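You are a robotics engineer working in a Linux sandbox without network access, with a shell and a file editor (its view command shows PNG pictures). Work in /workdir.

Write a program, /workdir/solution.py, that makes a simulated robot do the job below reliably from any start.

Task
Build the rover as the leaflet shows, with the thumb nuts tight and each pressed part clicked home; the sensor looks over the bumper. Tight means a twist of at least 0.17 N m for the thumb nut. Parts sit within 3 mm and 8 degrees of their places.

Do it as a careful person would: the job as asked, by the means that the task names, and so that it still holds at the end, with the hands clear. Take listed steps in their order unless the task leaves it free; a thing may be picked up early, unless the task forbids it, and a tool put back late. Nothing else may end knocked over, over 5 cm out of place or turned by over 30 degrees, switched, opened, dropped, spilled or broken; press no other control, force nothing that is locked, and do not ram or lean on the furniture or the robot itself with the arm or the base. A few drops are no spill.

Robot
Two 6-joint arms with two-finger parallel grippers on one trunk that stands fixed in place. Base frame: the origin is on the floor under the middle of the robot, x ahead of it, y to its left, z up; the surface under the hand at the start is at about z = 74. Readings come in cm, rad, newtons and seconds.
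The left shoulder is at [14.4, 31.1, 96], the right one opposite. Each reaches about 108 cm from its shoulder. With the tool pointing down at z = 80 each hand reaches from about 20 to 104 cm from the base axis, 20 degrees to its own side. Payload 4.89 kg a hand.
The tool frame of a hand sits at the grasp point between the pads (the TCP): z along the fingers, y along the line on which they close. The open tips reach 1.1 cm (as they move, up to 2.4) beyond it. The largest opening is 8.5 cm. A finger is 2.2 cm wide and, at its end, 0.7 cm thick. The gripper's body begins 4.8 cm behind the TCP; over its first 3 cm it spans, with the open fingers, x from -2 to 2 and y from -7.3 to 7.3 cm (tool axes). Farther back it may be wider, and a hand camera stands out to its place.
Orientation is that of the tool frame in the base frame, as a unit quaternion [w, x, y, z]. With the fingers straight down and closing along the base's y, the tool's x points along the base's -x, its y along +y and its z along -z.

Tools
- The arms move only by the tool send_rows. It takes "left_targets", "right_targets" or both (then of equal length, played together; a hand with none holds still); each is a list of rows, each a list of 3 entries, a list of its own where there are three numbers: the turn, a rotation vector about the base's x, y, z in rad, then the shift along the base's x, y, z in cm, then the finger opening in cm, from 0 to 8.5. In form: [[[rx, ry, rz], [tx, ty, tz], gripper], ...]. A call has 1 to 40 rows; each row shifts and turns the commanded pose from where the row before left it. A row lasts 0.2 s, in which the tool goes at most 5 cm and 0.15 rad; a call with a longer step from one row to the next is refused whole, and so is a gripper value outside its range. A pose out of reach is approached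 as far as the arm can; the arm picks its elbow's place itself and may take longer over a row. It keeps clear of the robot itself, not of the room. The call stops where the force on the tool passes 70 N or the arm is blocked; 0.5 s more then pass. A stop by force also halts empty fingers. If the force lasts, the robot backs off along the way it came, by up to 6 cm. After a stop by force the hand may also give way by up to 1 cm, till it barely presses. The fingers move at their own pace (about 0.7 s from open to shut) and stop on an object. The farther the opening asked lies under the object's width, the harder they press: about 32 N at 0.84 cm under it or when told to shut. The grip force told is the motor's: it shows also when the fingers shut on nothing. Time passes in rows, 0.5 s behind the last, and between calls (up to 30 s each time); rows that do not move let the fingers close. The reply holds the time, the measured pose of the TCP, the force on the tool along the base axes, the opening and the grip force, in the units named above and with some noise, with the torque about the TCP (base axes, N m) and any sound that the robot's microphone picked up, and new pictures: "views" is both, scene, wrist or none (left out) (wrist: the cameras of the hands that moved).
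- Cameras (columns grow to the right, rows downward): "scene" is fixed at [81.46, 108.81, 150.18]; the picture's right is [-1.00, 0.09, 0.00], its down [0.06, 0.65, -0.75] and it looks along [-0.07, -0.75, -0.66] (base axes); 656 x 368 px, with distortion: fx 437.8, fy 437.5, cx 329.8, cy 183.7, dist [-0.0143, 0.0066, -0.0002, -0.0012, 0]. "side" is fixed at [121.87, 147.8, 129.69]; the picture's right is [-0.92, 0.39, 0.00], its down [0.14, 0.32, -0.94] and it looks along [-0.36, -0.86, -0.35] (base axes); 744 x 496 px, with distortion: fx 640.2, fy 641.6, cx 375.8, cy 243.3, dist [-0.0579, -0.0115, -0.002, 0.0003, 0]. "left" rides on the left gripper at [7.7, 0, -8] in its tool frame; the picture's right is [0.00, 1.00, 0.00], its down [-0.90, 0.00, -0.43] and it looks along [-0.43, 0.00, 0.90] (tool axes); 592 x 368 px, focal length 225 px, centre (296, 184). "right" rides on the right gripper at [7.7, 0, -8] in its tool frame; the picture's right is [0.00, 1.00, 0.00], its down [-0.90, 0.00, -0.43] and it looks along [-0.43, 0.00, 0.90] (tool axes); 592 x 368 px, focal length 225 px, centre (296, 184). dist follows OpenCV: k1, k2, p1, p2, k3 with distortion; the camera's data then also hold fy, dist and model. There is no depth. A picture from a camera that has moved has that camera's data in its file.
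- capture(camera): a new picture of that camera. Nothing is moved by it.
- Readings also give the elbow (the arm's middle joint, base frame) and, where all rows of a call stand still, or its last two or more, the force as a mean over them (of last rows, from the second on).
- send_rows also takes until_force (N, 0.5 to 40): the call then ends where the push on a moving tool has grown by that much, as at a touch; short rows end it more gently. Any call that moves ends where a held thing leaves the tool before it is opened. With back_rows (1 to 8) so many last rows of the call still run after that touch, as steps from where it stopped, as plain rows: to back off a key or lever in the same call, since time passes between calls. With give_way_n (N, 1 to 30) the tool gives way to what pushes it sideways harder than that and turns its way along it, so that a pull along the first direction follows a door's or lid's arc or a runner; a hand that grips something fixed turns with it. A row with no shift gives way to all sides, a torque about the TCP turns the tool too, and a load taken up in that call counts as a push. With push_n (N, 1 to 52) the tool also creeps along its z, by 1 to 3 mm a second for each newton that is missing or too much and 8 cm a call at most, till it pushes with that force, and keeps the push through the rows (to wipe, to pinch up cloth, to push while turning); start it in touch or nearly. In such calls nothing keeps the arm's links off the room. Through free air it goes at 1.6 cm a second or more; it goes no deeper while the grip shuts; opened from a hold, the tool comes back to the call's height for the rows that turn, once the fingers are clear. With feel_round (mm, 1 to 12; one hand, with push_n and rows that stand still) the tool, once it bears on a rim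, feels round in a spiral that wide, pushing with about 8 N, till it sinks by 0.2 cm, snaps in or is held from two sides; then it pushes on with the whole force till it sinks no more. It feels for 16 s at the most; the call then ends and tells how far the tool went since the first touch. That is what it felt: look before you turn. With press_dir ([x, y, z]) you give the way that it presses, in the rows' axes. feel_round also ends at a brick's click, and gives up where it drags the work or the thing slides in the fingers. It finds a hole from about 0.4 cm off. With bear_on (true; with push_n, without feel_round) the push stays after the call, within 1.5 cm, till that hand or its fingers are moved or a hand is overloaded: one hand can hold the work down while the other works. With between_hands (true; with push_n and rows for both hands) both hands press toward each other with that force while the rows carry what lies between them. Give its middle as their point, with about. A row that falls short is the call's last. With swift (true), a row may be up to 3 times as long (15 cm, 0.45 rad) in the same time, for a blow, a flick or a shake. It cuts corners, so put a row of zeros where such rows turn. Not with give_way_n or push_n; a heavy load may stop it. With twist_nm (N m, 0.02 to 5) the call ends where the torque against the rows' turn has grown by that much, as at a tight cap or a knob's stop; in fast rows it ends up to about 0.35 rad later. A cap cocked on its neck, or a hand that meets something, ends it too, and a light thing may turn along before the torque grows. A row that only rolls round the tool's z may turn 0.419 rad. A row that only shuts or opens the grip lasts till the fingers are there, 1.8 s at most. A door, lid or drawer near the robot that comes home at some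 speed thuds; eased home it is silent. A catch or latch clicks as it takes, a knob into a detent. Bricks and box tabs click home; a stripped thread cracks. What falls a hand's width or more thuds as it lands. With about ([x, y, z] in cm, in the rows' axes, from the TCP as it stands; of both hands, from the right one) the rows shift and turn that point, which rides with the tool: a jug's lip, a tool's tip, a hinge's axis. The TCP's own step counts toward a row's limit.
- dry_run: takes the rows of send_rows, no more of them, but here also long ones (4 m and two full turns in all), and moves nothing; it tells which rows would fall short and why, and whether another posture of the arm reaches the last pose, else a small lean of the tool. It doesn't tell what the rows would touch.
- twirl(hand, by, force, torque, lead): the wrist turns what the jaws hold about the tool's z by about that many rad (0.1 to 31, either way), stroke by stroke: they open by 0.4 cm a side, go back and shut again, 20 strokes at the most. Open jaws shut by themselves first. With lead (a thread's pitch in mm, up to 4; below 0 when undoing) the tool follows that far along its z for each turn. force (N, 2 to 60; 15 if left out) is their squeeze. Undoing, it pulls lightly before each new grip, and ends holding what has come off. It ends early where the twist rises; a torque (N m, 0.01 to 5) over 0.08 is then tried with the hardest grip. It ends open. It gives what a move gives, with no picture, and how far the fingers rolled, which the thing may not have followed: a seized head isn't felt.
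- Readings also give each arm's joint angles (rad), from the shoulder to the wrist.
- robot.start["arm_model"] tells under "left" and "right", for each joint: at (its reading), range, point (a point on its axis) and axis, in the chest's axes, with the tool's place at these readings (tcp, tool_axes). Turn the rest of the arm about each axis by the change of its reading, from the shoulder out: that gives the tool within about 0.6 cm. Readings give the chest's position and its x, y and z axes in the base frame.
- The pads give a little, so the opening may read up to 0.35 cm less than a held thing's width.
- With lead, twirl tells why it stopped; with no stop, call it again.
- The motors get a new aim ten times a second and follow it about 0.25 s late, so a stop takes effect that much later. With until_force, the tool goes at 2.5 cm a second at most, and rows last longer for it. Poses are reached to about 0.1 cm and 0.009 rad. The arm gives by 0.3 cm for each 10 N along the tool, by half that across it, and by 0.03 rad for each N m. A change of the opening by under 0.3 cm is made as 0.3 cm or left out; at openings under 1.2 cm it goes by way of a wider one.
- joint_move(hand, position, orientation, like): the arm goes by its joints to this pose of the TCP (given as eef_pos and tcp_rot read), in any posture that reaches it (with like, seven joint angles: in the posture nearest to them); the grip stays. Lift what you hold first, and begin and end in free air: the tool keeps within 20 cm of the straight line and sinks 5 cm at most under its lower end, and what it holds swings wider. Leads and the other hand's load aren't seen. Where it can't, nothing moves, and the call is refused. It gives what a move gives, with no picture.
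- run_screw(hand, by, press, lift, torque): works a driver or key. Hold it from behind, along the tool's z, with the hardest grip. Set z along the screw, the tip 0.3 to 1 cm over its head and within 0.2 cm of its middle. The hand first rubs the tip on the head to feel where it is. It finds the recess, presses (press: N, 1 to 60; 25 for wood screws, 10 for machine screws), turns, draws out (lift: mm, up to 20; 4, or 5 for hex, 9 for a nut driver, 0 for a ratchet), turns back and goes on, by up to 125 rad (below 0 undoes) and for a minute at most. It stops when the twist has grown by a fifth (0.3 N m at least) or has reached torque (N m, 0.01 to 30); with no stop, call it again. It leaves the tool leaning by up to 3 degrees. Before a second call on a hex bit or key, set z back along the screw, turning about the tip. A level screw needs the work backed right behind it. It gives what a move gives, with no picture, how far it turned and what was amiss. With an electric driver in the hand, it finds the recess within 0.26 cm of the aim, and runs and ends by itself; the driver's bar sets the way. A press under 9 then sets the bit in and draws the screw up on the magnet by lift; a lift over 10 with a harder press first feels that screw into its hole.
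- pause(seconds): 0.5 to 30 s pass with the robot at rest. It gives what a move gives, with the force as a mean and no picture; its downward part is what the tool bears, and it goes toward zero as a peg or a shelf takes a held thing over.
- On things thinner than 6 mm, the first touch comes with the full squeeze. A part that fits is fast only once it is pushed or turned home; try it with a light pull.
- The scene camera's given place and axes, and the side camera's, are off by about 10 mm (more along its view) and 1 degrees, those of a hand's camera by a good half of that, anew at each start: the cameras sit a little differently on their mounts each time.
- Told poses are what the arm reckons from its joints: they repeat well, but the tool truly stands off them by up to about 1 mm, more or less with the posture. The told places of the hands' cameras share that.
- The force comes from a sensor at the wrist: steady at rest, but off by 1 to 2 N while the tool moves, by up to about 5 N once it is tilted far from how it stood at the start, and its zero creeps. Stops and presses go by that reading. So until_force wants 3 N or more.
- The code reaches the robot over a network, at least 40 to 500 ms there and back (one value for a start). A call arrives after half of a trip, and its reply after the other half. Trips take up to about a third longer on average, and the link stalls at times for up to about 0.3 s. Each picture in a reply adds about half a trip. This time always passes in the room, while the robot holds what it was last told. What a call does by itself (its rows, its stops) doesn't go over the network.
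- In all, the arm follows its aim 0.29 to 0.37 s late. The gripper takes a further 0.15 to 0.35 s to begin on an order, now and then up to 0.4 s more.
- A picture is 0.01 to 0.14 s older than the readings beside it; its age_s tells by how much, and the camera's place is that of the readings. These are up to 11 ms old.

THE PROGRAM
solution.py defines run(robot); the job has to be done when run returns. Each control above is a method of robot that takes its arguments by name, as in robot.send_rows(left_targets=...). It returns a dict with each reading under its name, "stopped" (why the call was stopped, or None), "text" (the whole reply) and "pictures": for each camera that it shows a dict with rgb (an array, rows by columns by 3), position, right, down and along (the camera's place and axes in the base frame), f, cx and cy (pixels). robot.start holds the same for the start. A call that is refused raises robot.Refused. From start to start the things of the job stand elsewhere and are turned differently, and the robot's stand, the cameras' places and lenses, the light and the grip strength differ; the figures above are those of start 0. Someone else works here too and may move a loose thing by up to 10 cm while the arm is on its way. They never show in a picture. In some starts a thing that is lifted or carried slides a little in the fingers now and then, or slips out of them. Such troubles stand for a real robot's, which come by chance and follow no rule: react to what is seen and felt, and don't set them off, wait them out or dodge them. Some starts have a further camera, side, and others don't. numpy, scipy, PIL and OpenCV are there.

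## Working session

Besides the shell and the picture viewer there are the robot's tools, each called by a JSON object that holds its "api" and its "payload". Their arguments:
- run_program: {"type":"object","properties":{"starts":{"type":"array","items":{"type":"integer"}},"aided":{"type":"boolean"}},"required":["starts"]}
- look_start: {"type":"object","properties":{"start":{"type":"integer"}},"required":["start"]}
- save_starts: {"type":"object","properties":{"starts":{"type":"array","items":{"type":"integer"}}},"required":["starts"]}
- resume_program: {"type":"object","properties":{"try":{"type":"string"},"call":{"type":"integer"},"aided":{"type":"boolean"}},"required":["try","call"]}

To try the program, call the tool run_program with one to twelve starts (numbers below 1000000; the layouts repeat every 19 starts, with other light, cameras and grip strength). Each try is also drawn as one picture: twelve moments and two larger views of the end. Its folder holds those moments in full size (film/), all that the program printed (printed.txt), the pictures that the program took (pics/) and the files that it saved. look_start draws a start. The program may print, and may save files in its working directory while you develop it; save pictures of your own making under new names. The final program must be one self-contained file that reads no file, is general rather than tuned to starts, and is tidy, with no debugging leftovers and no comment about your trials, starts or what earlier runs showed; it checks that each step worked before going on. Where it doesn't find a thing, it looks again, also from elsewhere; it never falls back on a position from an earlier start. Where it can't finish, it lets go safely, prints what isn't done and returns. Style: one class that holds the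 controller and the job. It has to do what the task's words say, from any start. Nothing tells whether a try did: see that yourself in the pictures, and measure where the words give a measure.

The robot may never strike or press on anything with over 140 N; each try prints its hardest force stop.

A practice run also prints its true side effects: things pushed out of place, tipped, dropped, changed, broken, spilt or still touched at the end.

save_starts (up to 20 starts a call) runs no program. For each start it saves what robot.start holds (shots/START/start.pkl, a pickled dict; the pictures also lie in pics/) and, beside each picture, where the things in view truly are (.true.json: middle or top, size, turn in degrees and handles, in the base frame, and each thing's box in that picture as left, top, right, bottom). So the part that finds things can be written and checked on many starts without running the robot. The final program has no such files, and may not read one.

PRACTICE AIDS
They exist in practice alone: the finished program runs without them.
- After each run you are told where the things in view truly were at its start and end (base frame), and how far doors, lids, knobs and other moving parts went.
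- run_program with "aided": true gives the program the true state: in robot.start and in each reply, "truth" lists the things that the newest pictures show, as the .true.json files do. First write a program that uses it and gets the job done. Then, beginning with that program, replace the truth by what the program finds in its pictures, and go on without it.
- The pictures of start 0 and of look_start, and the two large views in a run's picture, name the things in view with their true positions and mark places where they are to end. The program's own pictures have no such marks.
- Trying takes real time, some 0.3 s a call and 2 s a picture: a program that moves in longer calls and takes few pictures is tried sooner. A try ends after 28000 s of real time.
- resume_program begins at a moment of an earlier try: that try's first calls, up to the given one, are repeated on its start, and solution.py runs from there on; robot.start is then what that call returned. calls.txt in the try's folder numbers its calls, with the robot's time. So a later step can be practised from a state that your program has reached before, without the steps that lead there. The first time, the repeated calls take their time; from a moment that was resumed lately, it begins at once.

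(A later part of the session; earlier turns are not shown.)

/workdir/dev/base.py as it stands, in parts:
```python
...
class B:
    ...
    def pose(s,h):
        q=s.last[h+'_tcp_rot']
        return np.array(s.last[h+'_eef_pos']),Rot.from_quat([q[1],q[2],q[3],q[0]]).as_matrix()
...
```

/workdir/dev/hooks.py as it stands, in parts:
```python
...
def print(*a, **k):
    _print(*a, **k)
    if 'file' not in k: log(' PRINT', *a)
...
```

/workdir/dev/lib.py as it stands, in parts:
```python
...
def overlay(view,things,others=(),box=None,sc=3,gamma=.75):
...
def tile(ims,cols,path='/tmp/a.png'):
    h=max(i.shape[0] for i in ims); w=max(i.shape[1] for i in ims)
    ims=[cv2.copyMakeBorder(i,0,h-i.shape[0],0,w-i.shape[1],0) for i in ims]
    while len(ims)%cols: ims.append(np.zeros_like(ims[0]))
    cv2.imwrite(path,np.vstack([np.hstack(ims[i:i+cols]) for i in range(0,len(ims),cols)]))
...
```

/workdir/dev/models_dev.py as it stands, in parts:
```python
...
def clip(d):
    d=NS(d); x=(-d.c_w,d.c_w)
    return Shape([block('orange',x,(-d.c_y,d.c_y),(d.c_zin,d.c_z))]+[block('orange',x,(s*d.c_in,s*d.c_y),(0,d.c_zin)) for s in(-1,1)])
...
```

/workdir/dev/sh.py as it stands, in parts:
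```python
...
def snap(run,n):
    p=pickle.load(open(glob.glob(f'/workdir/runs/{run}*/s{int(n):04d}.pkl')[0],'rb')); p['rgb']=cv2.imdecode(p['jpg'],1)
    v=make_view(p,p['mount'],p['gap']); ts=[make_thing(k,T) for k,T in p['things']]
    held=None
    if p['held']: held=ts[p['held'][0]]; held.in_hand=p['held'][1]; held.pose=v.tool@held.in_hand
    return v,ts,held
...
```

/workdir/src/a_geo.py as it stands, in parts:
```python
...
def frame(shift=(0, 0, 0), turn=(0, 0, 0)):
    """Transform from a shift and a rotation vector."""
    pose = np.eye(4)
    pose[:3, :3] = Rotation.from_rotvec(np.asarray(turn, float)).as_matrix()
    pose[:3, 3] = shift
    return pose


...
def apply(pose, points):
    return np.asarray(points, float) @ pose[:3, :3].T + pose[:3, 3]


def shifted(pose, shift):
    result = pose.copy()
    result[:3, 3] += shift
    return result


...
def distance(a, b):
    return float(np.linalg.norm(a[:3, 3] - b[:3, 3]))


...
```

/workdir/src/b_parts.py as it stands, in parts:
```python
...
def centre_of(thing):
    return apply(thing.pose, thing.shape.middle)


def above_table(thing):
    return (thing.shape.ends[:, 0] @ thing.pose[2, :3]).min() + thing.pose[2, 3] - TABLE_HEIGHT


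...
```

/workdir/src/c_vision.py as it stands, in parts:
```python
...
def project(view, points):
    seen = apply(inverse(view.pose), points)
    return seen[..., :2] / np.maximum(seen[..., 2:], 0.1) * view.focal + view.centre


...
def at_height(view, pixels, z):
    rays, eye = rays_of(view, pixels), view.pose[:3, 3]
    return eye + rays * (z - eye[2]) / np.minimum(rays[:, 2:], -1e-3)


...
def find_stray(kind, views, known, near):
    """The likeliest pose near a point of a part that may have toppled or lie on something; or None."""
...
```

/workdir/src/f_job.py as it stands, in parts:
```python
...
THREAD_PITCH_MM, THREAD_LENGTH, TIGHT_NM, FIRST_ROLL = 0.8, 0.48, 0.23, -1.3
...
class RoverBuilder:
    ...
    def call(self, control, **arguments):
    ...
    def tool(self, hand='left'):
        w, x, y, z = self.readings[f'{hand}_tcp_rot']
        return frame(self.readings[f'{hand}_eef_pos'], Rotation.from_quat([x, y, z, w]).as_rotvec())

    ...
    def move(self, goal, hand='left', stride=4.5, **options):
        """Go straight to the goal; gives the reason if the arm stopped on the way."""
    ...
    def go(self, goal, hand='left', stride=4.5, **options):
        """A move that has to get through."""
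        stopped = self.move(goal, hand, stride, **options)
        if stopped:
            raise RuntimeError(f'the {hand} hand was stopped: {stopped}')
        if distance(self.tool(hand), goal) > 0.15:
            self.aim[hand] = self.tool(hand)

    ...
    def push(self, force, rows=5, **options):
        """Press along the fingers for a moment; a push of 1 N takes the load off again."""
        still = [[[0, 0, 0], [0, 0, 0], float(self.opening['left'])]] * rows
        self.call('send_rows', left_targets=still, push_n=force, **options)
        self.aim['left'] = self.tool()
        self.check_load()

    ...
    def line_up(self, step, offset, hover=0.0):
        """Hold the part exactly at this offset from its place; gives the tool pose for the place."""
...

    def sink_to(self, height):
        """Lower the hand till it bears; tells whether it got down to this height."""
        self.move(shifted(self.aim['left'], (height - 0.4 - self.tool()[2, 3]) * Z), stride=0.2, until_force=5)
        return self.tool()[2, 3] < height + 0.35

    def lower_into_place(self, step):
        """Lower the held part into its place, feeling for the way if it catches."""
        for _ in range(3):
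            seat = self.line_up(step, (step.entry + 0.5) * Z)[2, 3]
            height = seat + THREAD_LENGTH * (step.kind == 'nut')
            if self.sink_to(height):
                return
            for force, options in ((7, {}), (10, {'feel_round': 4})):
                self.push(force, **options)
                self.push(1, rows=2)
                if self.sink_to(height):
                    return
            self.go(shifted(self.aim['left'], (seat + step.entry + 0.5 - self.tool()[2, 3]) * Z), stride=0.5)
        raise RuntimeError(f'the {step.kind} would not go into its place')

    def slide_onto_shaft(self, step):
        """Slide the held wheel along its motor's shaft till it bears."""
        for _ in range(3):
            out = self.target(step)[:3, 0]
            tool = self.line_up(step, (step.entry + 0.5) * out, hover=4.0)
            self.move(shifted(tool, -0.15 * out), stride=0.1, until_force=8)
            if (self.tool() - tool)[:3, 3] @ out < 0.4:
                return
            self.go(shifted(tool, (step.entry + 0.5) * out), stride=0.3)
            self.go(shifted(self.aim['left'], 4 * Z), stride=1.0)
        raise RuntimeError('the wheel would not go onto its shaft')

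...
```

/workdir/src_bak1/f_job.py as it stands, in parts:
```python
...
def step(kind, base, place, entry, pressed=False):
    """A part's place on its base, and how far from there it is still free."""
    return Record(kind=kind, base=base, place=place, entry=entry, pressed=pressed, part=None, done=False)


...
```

```bash
cd /workdir && cat dev/hooks.py dev/build.py dev/drop.py dev/mc.py dev/sh.py dev/lg; ls runs | tail -30
```

```text
# ================================================================ development hooks
import pickle as _pk, time as _time, os as _os, traceback as _tb, glob as _glob
np.set_printoptions(precision=2, suppress=True, linewidth=200)
_W = {}; _T0 = _time.time(); _LOG = open('log.txt', 'a'); _N = {'call': 0, 'snap': 0}
def log(*a):
    print(*a, file=_LOG, flush=True)
def _p(T): return f'{T[:3,3]} r{np.degrees(turn_of(T)).round(1)}'
_B = RoverBuilder
_SKIP = {'stopped', 'text', 't', 'pictures', 'truth', 'taken', 'chest position', 'chest axes'}
_call0 = _B.call
def _call(self, control, **k):
    w0 = _time.time(); r = _call0(self, control, **k); _N['call'] += 1; _W[control] = _W.get(control, 0) + _time.time() - w0
    if control == 'capture':
        cam = k['camera']; p = dict(r['pictures'][cam]); p['truth'] = r.get('truth')
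        p.update(mount=self.mount, gap=self.gap(), things=[(t.kind, t.pose) for t in self.things], held=None if not self.held else ([t is self.held for t in self.things].index(True), self.held.in_hand))
        p['jpg'] = cv2.imencode('.png', p.pop('rgb'))[1]
        _pk.dump(p, open(f"s{_N['call']:04d}.pkl", 'wb')); log(f"  #{_N['call']} look")
    else:
        h = 'right' if 'right_targets' in k or k.get('hand') == 'right' else 'left'
        extra = {a: b for a, b in r.items() if a not in _SKIP and not a.startswith(('left_', 'right_')) and 'joints allow' not in a}
        extra = {a[-22:]: b for a, b in extra.items() if not a.startswith('stopped in')}
        opts = {a: b for a, b in k.items() if not a.endswith('targets')}
        rows = k.get(h + '_targets', [])
        log(f"  #{_N['call']} t{r.get('t')} {control[:5]} {h[0]} n{len(rows)} {np.sum([x[1] for x in rows],0) if rows else ''} {opts or ''} -> {r[h+'_eef_pos']} F{np.array(r[h+'_contact_force']).round(1)} M{np.array(r[h+'_wrist_torque'])} g{r[h+'_finger_gap']}/{r[h+'_grip_force']}", extra or '', 'STOP ' + r['stopped'][29:90] if r['stopped'] else '')
    return r
_B.call = _call
def _wrap(name, before=None, after=None):
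    f = getattr(_B, name, None)
    if f is None: return
    def g(self, *a, **k):
        m = before(self, *a, **k) if before else None
        r = f(self, *a, **k)
        if after: after(self, m, r, *a, **k)
        return r
    setattr(_B, name, g)
def _moved(self, m, r, goal, hand='left', *a, **k):
    T = self.tool(hand); e = T[:3, 3] - goal[:3, 3]
    log(f'      err {e} {turn_of(T @ inverse(goal)).round(3).tolist()}')
if VERBOSE: _wrap('move', None, _moved)
_FIT = {}
_fit0 = fit
def fit(things, *a, **k):
    before = things[0].pose; _fit0(things, *a, **k); _FIT.update(sup=things[0].support, d=inverse(before) @ things[0].pose)
def _f(): return f"sup{_FIT['sup']:.2f} d {_p(_FIT['d'])}"
_wrap('shows', None, lambda s, m, r, t, *a, **k: log(f' shows {t.kind} {r} {_f()}'))
_KIND = {'gear motor':'motor','rover battery':'battery','spacer':'spacer','rover deck':'deck','motor clip':'clip','rover wheel':'wheel','bumper':'bumper','thumb nut':'nut'}
def _true(s, t):
    c = [np.array(x['centre']) for x in s.readings.get('truth') or [] if _KIND.get(x['name'], x['name'].split()[-1].replace('aerial', 'antenna')) == t.kind]
    return f"true{min((x - centre_of(t) for x in c), key=np.linalg.norm) @ s.tool()[:3, :3]}" if c else ''
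_wrap('measure_load', lambda s, *a: s.held.in_hand, lambda s, m, r, *a: log(f' load {s.held.kind} d {(s.held.in_hand - m)[:3,3]} r{np.degrees(turn_of(s.held.in_hand @ inverse(m))).round(1)}', _true(s, s.held), 'SLID' if distance(s.held.in_hand, m) > .2 else ''))
_wrap('sink_to', None, lambda s, m, r, h: log(f' sink {s.held.kind} {s.tool()[2,3] - h:.2f}'))
_wrap('track_rover', None, lambda s, m, r, *a, **k: log(f' track {r} {_f()}', k or ''))
_TW = []
_wrap('twist', None, lambda s, m, r: _TW.append(r))
_wrap('tighten', lambda s, *a: _TW.clear(), lambda s, m, r, *a: log(f' TIGHTEN {r} {np.array(_TW) - _TW[0]} grip{s.readings["left_grip_force"]}'))
_print = print
def print(*a, **k):
    _print(*a, **k)
    if 'file' not in k: log(' PRINT', *a)
_wrap('pick', lambda s, p, g: log(f' pick {p.kind} at {p.pose[:3,3]} up{p.pose[2,2]:.2f} w{g.width} lean{np.degrees(lean_of(p.pose @ g.pose)):.0f} spare{posture("left", p.pose @ g.pose).spare:.1f} roll{posture("left", p.pose @ g.pose).roll:.1f}'))
_wrap('find_lost', lambda s: [log(f' LOST {t.kind} {t.pose[:3,3]}') for t in s.things if t.lost])
_fs0 = find_stray
def find_stray(kind, views, known, near):
    r = _fs0(kind, views, known, near); log(f' STRAY {kind} near {near} views{len(views)}', r and f'{centre_of(r)} up{r.pose[2,2]:.2f} low{above_table(r):.2f} like{r.likeness:.2f}'); return r
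_wrap('sits', None, lambda s, m, r, st, *a: log(f' SITS {st.kind} {r} {_f()} fast {st.fast}'))
_wrap('press_home', lambda s, *a: log(' FINGERTIPS'))
def _surveyed(s, *a):
    log('mount', _p(s.mount))
    for t in s.things: log(f'   {t.kind} {t.pose[:3,3]} {np.degrees(heading(t.pose[:3,0])):.0f} like{getattr(t,"likeness",0):.2f} sup{getattr(t,"support",0):.2f}')
_wrap('survey', None, _surveyed)
def _save(s, tag):
    d = {k: v for k, v in vars(s).items() if k not in ('robot', 'readings', 'survey')}
    d['overviews'] = [Record(**{k: v for k, v in vars(o).items() if k not in ('rgb', 'opponent', 'depth')}) for o in d['overviews']]
    _pk.dump((d, _N['call']), open(f'state_{tag}.pkl', 'wb')); log(f"== {tag} after call {_N['call']} cpu {_time.process_time():.0f} wall {_time.time() - _T0:.0f}")
_wrap('carry_out', lambda s, st: _save(s, f'{19 - len(s.steps):02d}_{st.kind}'))
_wrap('build', None, lambda s, m, r: _save(s, 'end'))
def restore(robot, path):
    b = _B(robot); d, n = _pk.load(open(_glob.glob('/workdir/runs/' + path)[0], 'rb')); _N['call'] = n
    steps = b.steps; vars(b).update(d); b.steps = steps[-len(d['steps']):]
    for t in b.things: t.shape = SHAPES[t.kind]
    b.survey = lambda: None
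    return b
import sys,glob
# build.py [final | script.py] 
s=''.join(open(f).read() for f in sorted(glob.glob('/workdir/src/[a-z]_*.py')))
if sys.argv[1:]!=['final']:
    s+='\nVERBOSE=%s\n'%('-v' in sys.argv)+open('/workdir/dev/hooks.py').read()
    for f in sys.argv[1:]:
        if f.endswith('.py'): s+='\n'+open(f).read()
open('/workdir/solution.py','w').write(s); compile(s,'s','exec')
def drop_test(b, kinds):
    for kind, forced in kinds:
        part = min(b.all_of(kind), key=lambda t: t.pose[0, 3]); b.step = Record(part=part, pressed=False)
        _save(b, f'drop_{kind}{int(forced)}')
        try:
            for _ in range(3):
                b.find_lost()
                if b.pick(part, carrying_grip(part, b.obstacles(part))): break
            cloud = b.obstacles()
            spots = [s for s in b.free_places(part) if np.linalg.norm(s[:2] - (6, 42)) < 78]
            spot = max(spots, key=lambda s: min(np.linalg.norm((cloud - s)[:, :2], axis=1).min(), 13) - 0.02 * np.linalg.norm(s[:2] - (62, 8)))
            out = outward('left', spot)
            if forced:
                part.in_hand = righted(kind, part.in_hand, -Z)
                l0 = landing(kind, part.in_hand)[0]
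                tool = shifted(pointing(out + 2.4, -1.1 if l0 > -.3 else .6), spot + 5 * Z)
                b.travel(tool); b.held = None; b.set_fingers(8.5); b.go(backed(tool, 5))
            else:
                tool = shifted(pointing(out, landing(kind, part.in_hand)[0]), spot + 9 * Z); d = along(out)
                b.travel(shifted(tool, -12 * d)); b.held = None
                b.call('send_rows', left_targets=[[[0, 0, 0], (2.5 * d).tolist(), float(b.opening['left'] if k < 2 else 8.5)] for k in range(7)])
                b.opening['left'] = 8.5; b.aim['left'] = b.tool()
            part.pose, part.lost = b.tool() @ part.in_hand, True
            log(' DROPPED', kind, 'spot', spot)
            for _ in range(4):
                b.find_lost()
                if part.pose[2, 2] > 0.98: break
                g = carrying_grip(part, b.obstacles(part))
                if g is None: raise RuntimeError('no grip')
                if b.pick(part, g): b.set_down(); part.lost = True
            log(' RESULT', kind, part.pose[:3, 3], part.pose[2, 2].round(2))
        except RuntimeError as e:
            print(kind, 'trouble', e)
            try: b.get_clear()
            except RuntimeError as e: print('again', e)
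            part.lost = False
def run(robot):
    b = RoverBuilder(robot); b.survey(); b.survey = lambda: None
    for where, kinds in DROPS:
        if np.linalg.norm(b.things[0].pose[:2, 3] - where) < 0.5:
            return drop_test(b, kinds)
    b.build()
# offline: how often is there a grip for a part that fell somewhere along its way?
import sys,os,types; os.environ['PARTS']='a b c d f'; sys.path.insert(0,'/workdir/dev')
from lib import *
import collections
rng=np.random.default_rng(int(os.environ.get('SEED',0)))
Q=TURN/4
ATT={'motor':[0*X],'clip':[0*X,Q*Y,2*Q*X],'wheel':[0*X,Q*Y,-Q*Y],'bumper':[0*X,0*X,Q*X],'battery':[0*X,0*X,Q*X,2*Q*X],'spacer':[0*X,Q*X,Q*X],'deck':[0*X],
 'nut':[0*X,0*X,Q*X],'sensor':[0*X,Q*X,-Q*X,Q*Y],'controller':[0*X,0*X,Q*X,2*Q*X],'beacon':[0*X,Q*X,Q*X],'antenna':[0*X,1.66*X,1.66*X]}
def scene(f):
    d,n=pickle.load(open(f,'rb'))
    for t in d['things']: t.shape=SHAPES[t.kind]
    st=d['steps'][0]; loose=[t for t in d['things'] if t.kind==st.kind and not among(t,d['rover'])]
    part=min(loose,key=lambda p:np.linalg.norm(p.pose[:3,3]-SHOULDERS['left']))
    target=[t for t in d['things'] if t.kind==st.base][0].pose@st.place
    return d,part,target
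def fall(d,part,target):
    others=[t for t in d['things'] if t is not part]; cloud=cloud_of(others)
    for _ in range(60):
        u=rng.uniform(); p=(1-u)*part.pose[:3,3]+u*target[:3,3]+rng.normal(size=3)*3
        a=ATT[part.kind]; k=rng.integers(len(a))
        t=make_thing(part.kind,frame(p,rng.uniform(0,TURN)*Z)@frame(turn=a[k])); t.pose=grounded(t)
        if room_around(t,cloud,.1)>0.02: return t,cloud,k,'table'
        cl=cloud[np.linalg.norm((cloud-centre_of(t))[:,:2],axis=1)<t.shape.radius+.5]
        for h in np.arange(8,0,-.1):
            if room_around(placed(t,shifted(t.pose,h*Z)),cl,.1)<0.02: break
        t.pose=shifted(t.pose,(h+.1)*Z)
        # keep it only if its centre is supported
        c=centre_of(t); under=cloud[(np.linalg.norm((cloud-c)[:,:2],axis=1)<.5)]
        if len(under) and abs(under[:,2].max()-74-above_table(t))<.3: return t,cloud,k,'on'
    return None
if __name__=='__main__':
    res=collections.defaultdict(list); bad=[]; t0=time.time()
    for f in sorted(glob.glob('/workdir/runs/020_start[123][9485]/state_[01]*.pkl')):
        d,part,target=scene(f)
        if len(sys.argv)>2 and part.kind not in sys.argv[2].split(','): continue
        for _ in range(int(sys.argv[1])):
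            r=fall(d,part,target)
            if r is None: continue
            t,cloud,k,where=r; t.pose=righted(t.kind,t.pose,Z)
            c0=time.time()
            g=seating_grips(t,target,cloud) or carrying_grip(t,cloud)
            res[t.kind].append((g is not None,where=='on',t.pose[2,2]>.98,time.time()-c0))
            if g is None: bad.append((f,t.kind,t.pose)); print('  none',f[-28:-4],t.kind,where,centre_of(t).round(1),'up%.1f room%.2f'%(t.pose[2,2],room_around(t,cloud,3)))
    for k,r in res.items():
        r=np.array(r); print(k,len(r),'ok %.2f'%r[:,0].mean(),'on %.2f'%r[:,1].mean(),'time max %.1f'%r[:,3].max())
    pickle.dump(bad,open('/tmp/bad.pkl','wb'))
# sh.py run call... [box=margin|x0,y0,x1,y1] [sc=..] [only=kind,kind] : snapshots with model overlay
import sys,os; sys.path.insert(0,'/workdir/dev'); os.environ.setdefault('PARTS','a b c d e')
from lib import *
def snap(run,n):
    p=pickle.load(open(glob.glob(f'/workdir/runs/{run}*/s{int(n):04d}.pkl')[0],'rb')); p['rgb']=cv2.imdecode(p['jpg'],1)
    v=make_view(p,p['mount'],p['gap']); ts=[make_thing(k,T) for k,T in p['things']]
    held=None
    if p['held']: held=ts[p['held'][0]]; held.in_hand=p['held'][1]; held.pose=v.tool@held.in_hand
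    return v,ts,held
if __name__=='__main__':
    o=dict(a.split('=') for a in sys.argv[2:] if '=' in a); ims=[]
    for a in [a for a in sys.argv[2:] if '=' not in a]:
        run,n=a.split(':') if ':' in a else (sys.argv[1],a)
        v,ts,held=snap(run,n)
        only=[t for t in ts if in_sight(v,t) and ('only' not in o or t.kind in o['only'].split(','))]
        im=overlay(v,only,ts,tuple(map(int,o['box'].split(','))) if 'box' in o else None,float(o.get('sc',1)))
        cv2.putText(im,a,(4,14),0,.5,(0,255,255),1); ims.append(im)
    tile(ims,int(o.get('cols',2)))
#!/bin/bash
# short log: touches, sounds, fits
grep -E "${2:-until_force': 5|push_n': ([2-9]|1[0-9])|heard|^ [a-zA-Z]|==|twirl|rror}" /workdir/runs/$1*/log.txt | sed -e 's/send_ l //; s/ STOP : the force on the tool changed.*/ TOUCH/; s/M\[[^]]*\] //; s/  */ /g' | cut -c1-${3:-200}
020_start24
020_start26
020_start28
020_start35
020_start37
021_start39
021_start40
021_start41
021_start42
021_start44
021_start46
021_start48
021_start49
021_start50
021_start51
021_start52
021_start53
025_start104
025_start130
025_start132
025_start143
025_start145
025_start148
025_start150
025_start152
025_start155
025_start157
025_start48
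025_start51
026_start39
```

```bash
cd /workdir && python3 - <<'E'
import re
p='src/f_job.py'; s=open(p).read()
old=s[s.index("    def sink_to(self, height):"):s.index("    def slide_onto_shaft")]
new='''    def sink_to(self, height):
        """Lower the hand till it bears; tells how far above this height that was."""
        self.move(shifted(self.aim['left'], (height - 0.4 - self.tool()[2, 3]) * Z), stride=0.2, until_force=5)
        return self.tool()[2, 3] - height

    def lower_into_place(self, step):
        """Lower the held part into its place, feeling for the way if it catches."""
        for slack in (0.35, 0.55, 0.65):
            seat = self.line_up(step, (step.entry + 0.5) * Z)[2, 3]
            height = seat + THREAD_LENGTH * (step.kind == 'nut')
            short = self.sink_to(height)
            for force, options in ((7, {}), (10, {'feel_round': 4})):
                if short > slack:
                    self.push(force, **options)
                    self.push(1, rows=2)
                    short = self.sink_to(height)
            upside_down = step.kind == 'nut' and short < -0.3
            if short <= slack and not upside_down:
                return
            self.go(shifted(self.aim['left'], (seat + step.entry + 0.5 - self.tool()[2, 3]) * Z), stride=0.5)
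            if upside_down:
                self.held.in_hand = self.held.in_hand @ frame(1.5 * Z, np.pi * X)
                raise RuntimeError('the nut slid past its thread, so it is upside down')
        raise RuntimeError(f'the {step.kind} would not go into its place')

'''
s=s.replace(old,new); open(p,'w').write(s)
E
grep -nE "==|PRINT|LOST|STRAY|pick|sink|look" runs/021_start40/log.txt | sed -n '/_nut/,$p' | head -70; python3 dev/build.py; python3 -c "import solution" ; rm -f log.txt
```

```text
437:== 12_nut after call 297 cpu 77 wall 781
438: pick nut at [46.78 16.31 74.  ] up1.00 w2.5 lean0 spare45.1 roll0.1
440:  #299 look
446: PRINT Setback: the nut slipped out of the fingers.
452:  #309 look
454: LOST nut [46.84 16.33 77.05]
456:  #311 look
458:  #313 look
460:  #315 look
461: STRAY nut near [46.84 16.33 75.  ] views3 [46.46 13.49 74.6 ] up1.00 low-0.00 like0.82
462: pick nut at [46.46 13.49 74.  ] up1.00 w2.5 lean0 spare43.7 roll1.4
464:  #317 look
474:  #326 look
479: sink nut 0.87
483: sink nut -0.41
486:  #334 look
492: PRINT Setback: the nut came off its stud.
497:  #342 look
499:  #343 look
505: PRINT Setback: the nut came off its stud.
510:  #351 look
512:  #352 look
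518: PRINT Setback: the nut came off its stud.
523:  #360 look
525:  #361 look
531: PRINT Setback: the nut came off its stud.
532: PRINT Stopped, as the nut could not be fitted. Not done: nut, nut, nut, sensor, controller, beacon, antenna.
537:== end after call 368 cpu 86 wall 1164
```

```bash
cd /workdir && cat dev/lib.py; cat > dev/fs.py <<'E'
# fs.py run kind call... : replay find_stray, listing the hypotheses
import sys,os; sys.path.insert(0,'/workdir/dev'); os.environ['PARTS']='a b c d'
from lib import *
from sh import snap
import lib
def setup(run,kind,calls,near=None):
    S=[snap(run,n) for n in calls]; views=[s[0] for s in S]; ts=S[0][1]
    aim=np.mean([at_height(v,project(v,apply(v.pose,[[0,-1.5,10]])),75)[0] for v in views],0)
    part=min([t for t in ts if t.kind==kind],key=lambda t:np.linalg.norm((centre_of(t)-aim)[:2]))
    return views,[t for t in ts if t is not part],aim if near is None else near
if __name__=='__main__':
    run,kind,*calls=sys.argv[1:]
    views,known,near=setup(run,kind,calls)
    seen=[]; G=find_stray.__globals__; s0=G['settle']
    def s1(t,*a): s0(t,*a); seen.append(t)
    G['settle']=s1
    t0=time.time(); r=find_stray(kind,views,known,near); print('time',time.time()-t0)
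    for t in sorted(seen,key=lambda t:-t.likeness)[:14]:
        print('*' if t is r else ' ',centre_of(t).round(2),'up',t.pose[:3,2].round(2),'x',t.pose[:3,0].round(2),'low %.2f like %.2f sup %.2f ev %.1f'%(above_table(t),t.likeness,t.support,t.evidence))
    ims=[]
    for v in views:
        c=project(v,centre_of(r)); h=int(max(r.shape.radius*1.6*v.focal/distance(v.pose,r.pose),20)); c=np.clip(c,h,v.size-h).astype(int)
        box=(c[0]-h,c[1]-h,c[0]+h,c[1]+h)
        ims+=[overlay(v,[],known,box,150/h),overlay(v,[r],known,box,150/h)]
    tile(ims,4)
E
export OMP_NUM_THREADS=1; python3 dev/fs.py 021_start40 nut 311 313 315;  python3 dev/fs.py 021_start40 nut 311 313 315 317
```

```text
import glob,pickle,sys,time,json,os
def src(*names): return ''.join(open(f).read() for n in names for f in sorted(glob.glob(f'/workdir/src/{n}*.py')))
exec(compile(src(*os.environ.get('PARTS','a b c d e').split()),'src','exec'))
np.set_printoptions(precision=3,suppress=True,linewidth=170)
def load(run,pat='*'): return [pickle.load(open(f,'rb')) for f in sorted(glob.glob(f'/workdir/runs/{run}/snap{pat}.pkl'))]
def overlay(view,things,others=(),box=None,sc=3,gamma=.75):
    es=[e for e in (expected_edges(view,t,list(things)+list(others)) for t in things) if len(e.points)]
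    if box is None: box=(0,0,*view.size)
    elif isinstance(box,int):
        p=es[0].pixels; lo=np.maximum(p.min(0)-box,0).astype(int); hi=(p.max(0)+box).astype(int); box=(*lo,*hi)
    im=np.clip(view.rgb[box[1]:box[3],box[0]:box[2],::-1],0,255); im=(255*(im/255)**gamma).astype(np.uint8)
    if sc>20: sc=sc/max(im.shape[:2])
    im=cv2.resize(im,None,fx=sc,fy=sc,interpolation=cv2.INTER_CUBIC)
    for e in es:
        search_edges(e,2); w=(e.score*np.exp(-.5*(e.place/.8)**2)).max(1)
        for p,k in zip(e.pixels,w):
            cv2.circle(im,tuple((((p-box[:2]+.5)*sc-.5)*16).astype(int)),14,(0,255,0) if k>.2 else (0,0,255),-1,cv2.LINE_AA,4)
    return im
def tile(ims,cols,path='/tmp/a.png'):
    h=max(i.shape[0] for i in ims); w=max(i.shape[1] for i in ims)
    ims=[cv2.copyMakeBorder(i,0,h-i.shape[0],0,w-i.shape[1],0) for i in ims]
    while len(ims)%cols: ims.append(np.zeros_like(ims[0]))
    cv2.imwrite(path,np.vstack([np.hstack(ims[i:i+cols]) for i in range(0,len(ims),cols)]))
KIND={'rover chassis':'chassis','gear motor':'motor','rover battery':'battery','spacer':'spacer','rover deck':'deck','motor clip':'clip','rover wheel':'wheel','bumper':'bumper','thumb nut':'nut'}
def true_things(truth):
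    out=[]
    for t in truth:
        k=KIND[t['name']]; x,y,z=t['centre']; yaw=np.radians(t['yaw']); z0=t['foot_top_z'][0]
        T=upright(x,y,z0,yaw)
        if k=='chassis': T=T@frame((0,-.35,0))
        if k=='wheel': T=upright(x,y,z,yaw+np.pi/2)
        out.append(make_thing(k,T))
    return out
time 4.946301698684692
* [46.46 13.52 74.6 ] up [-0. -0.  1.] x [ 0.99 -0.15  0.  ] low -0.00 like 0.86 sup 0.72 ev 59.9
  [46.46 13.52 74.6 ] up [-0. -0.  1.] x [ 1.  -0.1  0. ] low -0.00 like 0.86 sup 0.72 ev 58.6
  [46.46 13.52 74.6 ] up [-0. -0.  1.] x [-0.09 -1.   -0.  ] low -0.00 like 0.86 sup 0.72 ev 58.6
  [46.47 13.52 74.6 ] up [-0. -0.  1.] x [-0. -1. -0.] low -0.00 like 0.86 sup 0.72 ev 59.4
  [46.47 13.52 74.6 ] up [-0. -0.  1.] x [-1.    0.04 -0.  ] low -0.00 like 0.85 sup 0.73 ev 60.5
  [46.46 13.51 74.6 ] up [-0. -0.  1.] x [-0.16  0.99  0.  ] low -0.00 like 0.85 sup 0.73 ev 60.1
  [46.46 13.52 74.6 ] up [-0. -0.  1.] x [ 0.23 -0.97 -0.  ] low -0.00 like 0.85 sup 0.72 ev 59.6
  [46.46 13.52 74.6 ] up [-0. -0.  1.] x [-0.05  1.    0.  ] low -0.00 like 0.85 sup 0.73 ev 60.8
  [46.46 13.52 74.6 ] up [-0. -0.  1.] x [0.97 0.22 0.  ] low -0.00 like 0.85 sup 0.72 ev 60.4
  [46.47 13.51 74.6 ] up [-0. -0.  1.] x [0.69 0.72 0.  ] low -0.00 like 0.84 sup 0.72 ev 59.1
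  [46.47 13.52 74.6 ] up [-0. -0.  1.] x [-0.98 -0.19 -0.  ] low -0.00 like 0.84 sup 0.72 ev 59.7
  [30.7  34.36 78.37] up [0.88 0.46 0.11] x [-0.1  -0.05  0.99] low 3.12 like 0.10 sup 0.02 ev -8.9
  [30.66 34.35 78.52] up [-0.41 -0.59 -0.7 ] x [-0.4  -0.58  0.71] low 3.23 like 0.07 sup 0.01 ev -11.4
  [31.06 34.23 78.56] up [0.33 0.61 0.72] x [-0.34 -0.64  0.69] low 3.50 like 0.07 sup 0.02 ev -10.0
time 6.305844068527222
* [46.48 13.54 74.6 ] up [-0. -0.  1.] x [ 0.97 -0.23  0.  ] low -0.00 like 0.84 sup 0.66 ev 80.0
  [46.48 13.54 74.6 ] up [-0. -0.  1.] x [0.24 0.97 0.  ] low -0.00 like 0.83 sup 0.66 ev 78.6
  [46.48 13.54 74.6 ] up [-0. -0.  1.] x [1.   0.02 0.  ] low -0.00 like 0.82 sup 0.67 ev 81.0
  [46.48 13.54 74.6 ] up [-0. -0.  1.] x [ 0.01 -1.   -0.  ] low -0.00 like 0.82 sup 0.67 ev 79.4
  [46.48 13.54 74.6 ] up [-0. -0.  1.] x [-0.3  -0.95 -0.  ] low -0.00 like 0.82 sup 0.66 ev 80.4
  [46.48 13.54 74.6 ] up [-0. -0.  1.] x [-0.99  0.12 -0.  ] low -0.00 like 0.82 sup 0.66 ev 78.4
  [46.48 13.54 74.6 ] up [-0. -0.  1.] x [1.   0.04 0.  ] low -0.00 like 0.82 sup 0.67 ev 80.7
  [46.48 13.54 74.6 ] up [-0. -0.  1.] x [-0.02  1.    0.  ] low -0.00 like 0.82 sup 0.66 ev 77.9
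  [46.48 13.54 74.6 ] up [-0. -0.  1.] x [-0.91  0.42 -0.  ] low -0.00 like 0.81 sup 0.66 ev 79.4
  [46.48 13.54 74.6 ] up [-0. -0.  1.] x [0.97 0.24 0.  ] low -0.00 like 0.81 sup 0.66 ev 79.7
  [46.47 13.54 74.6 ] up [-0. -0.  1.] x [-0.15  0.99  0.  ] low -0.00 like 0.81 sup 0.66 ev 78.2
  [36.25 24.42 77.73] up [ 0.54 -0.49 -0.69] x [ 0.51 -0.46  0.73] low 2.43 like 0.06 sup 0.01 ev -26.9
  [36.02 24.4  77.73] up [ 0.63 -0.32 -0.7 ] x [ 0.63 -0.32  0.71] low 2.44 like 0.05 sup 0.01 ev -25.8
  [36.15 24.26 77.33] up [0.86 0.51 0.07] x [-0.06 -0.03  1.  ] low 2.10 like 0.02 sup 0.01 ev -33.5
```

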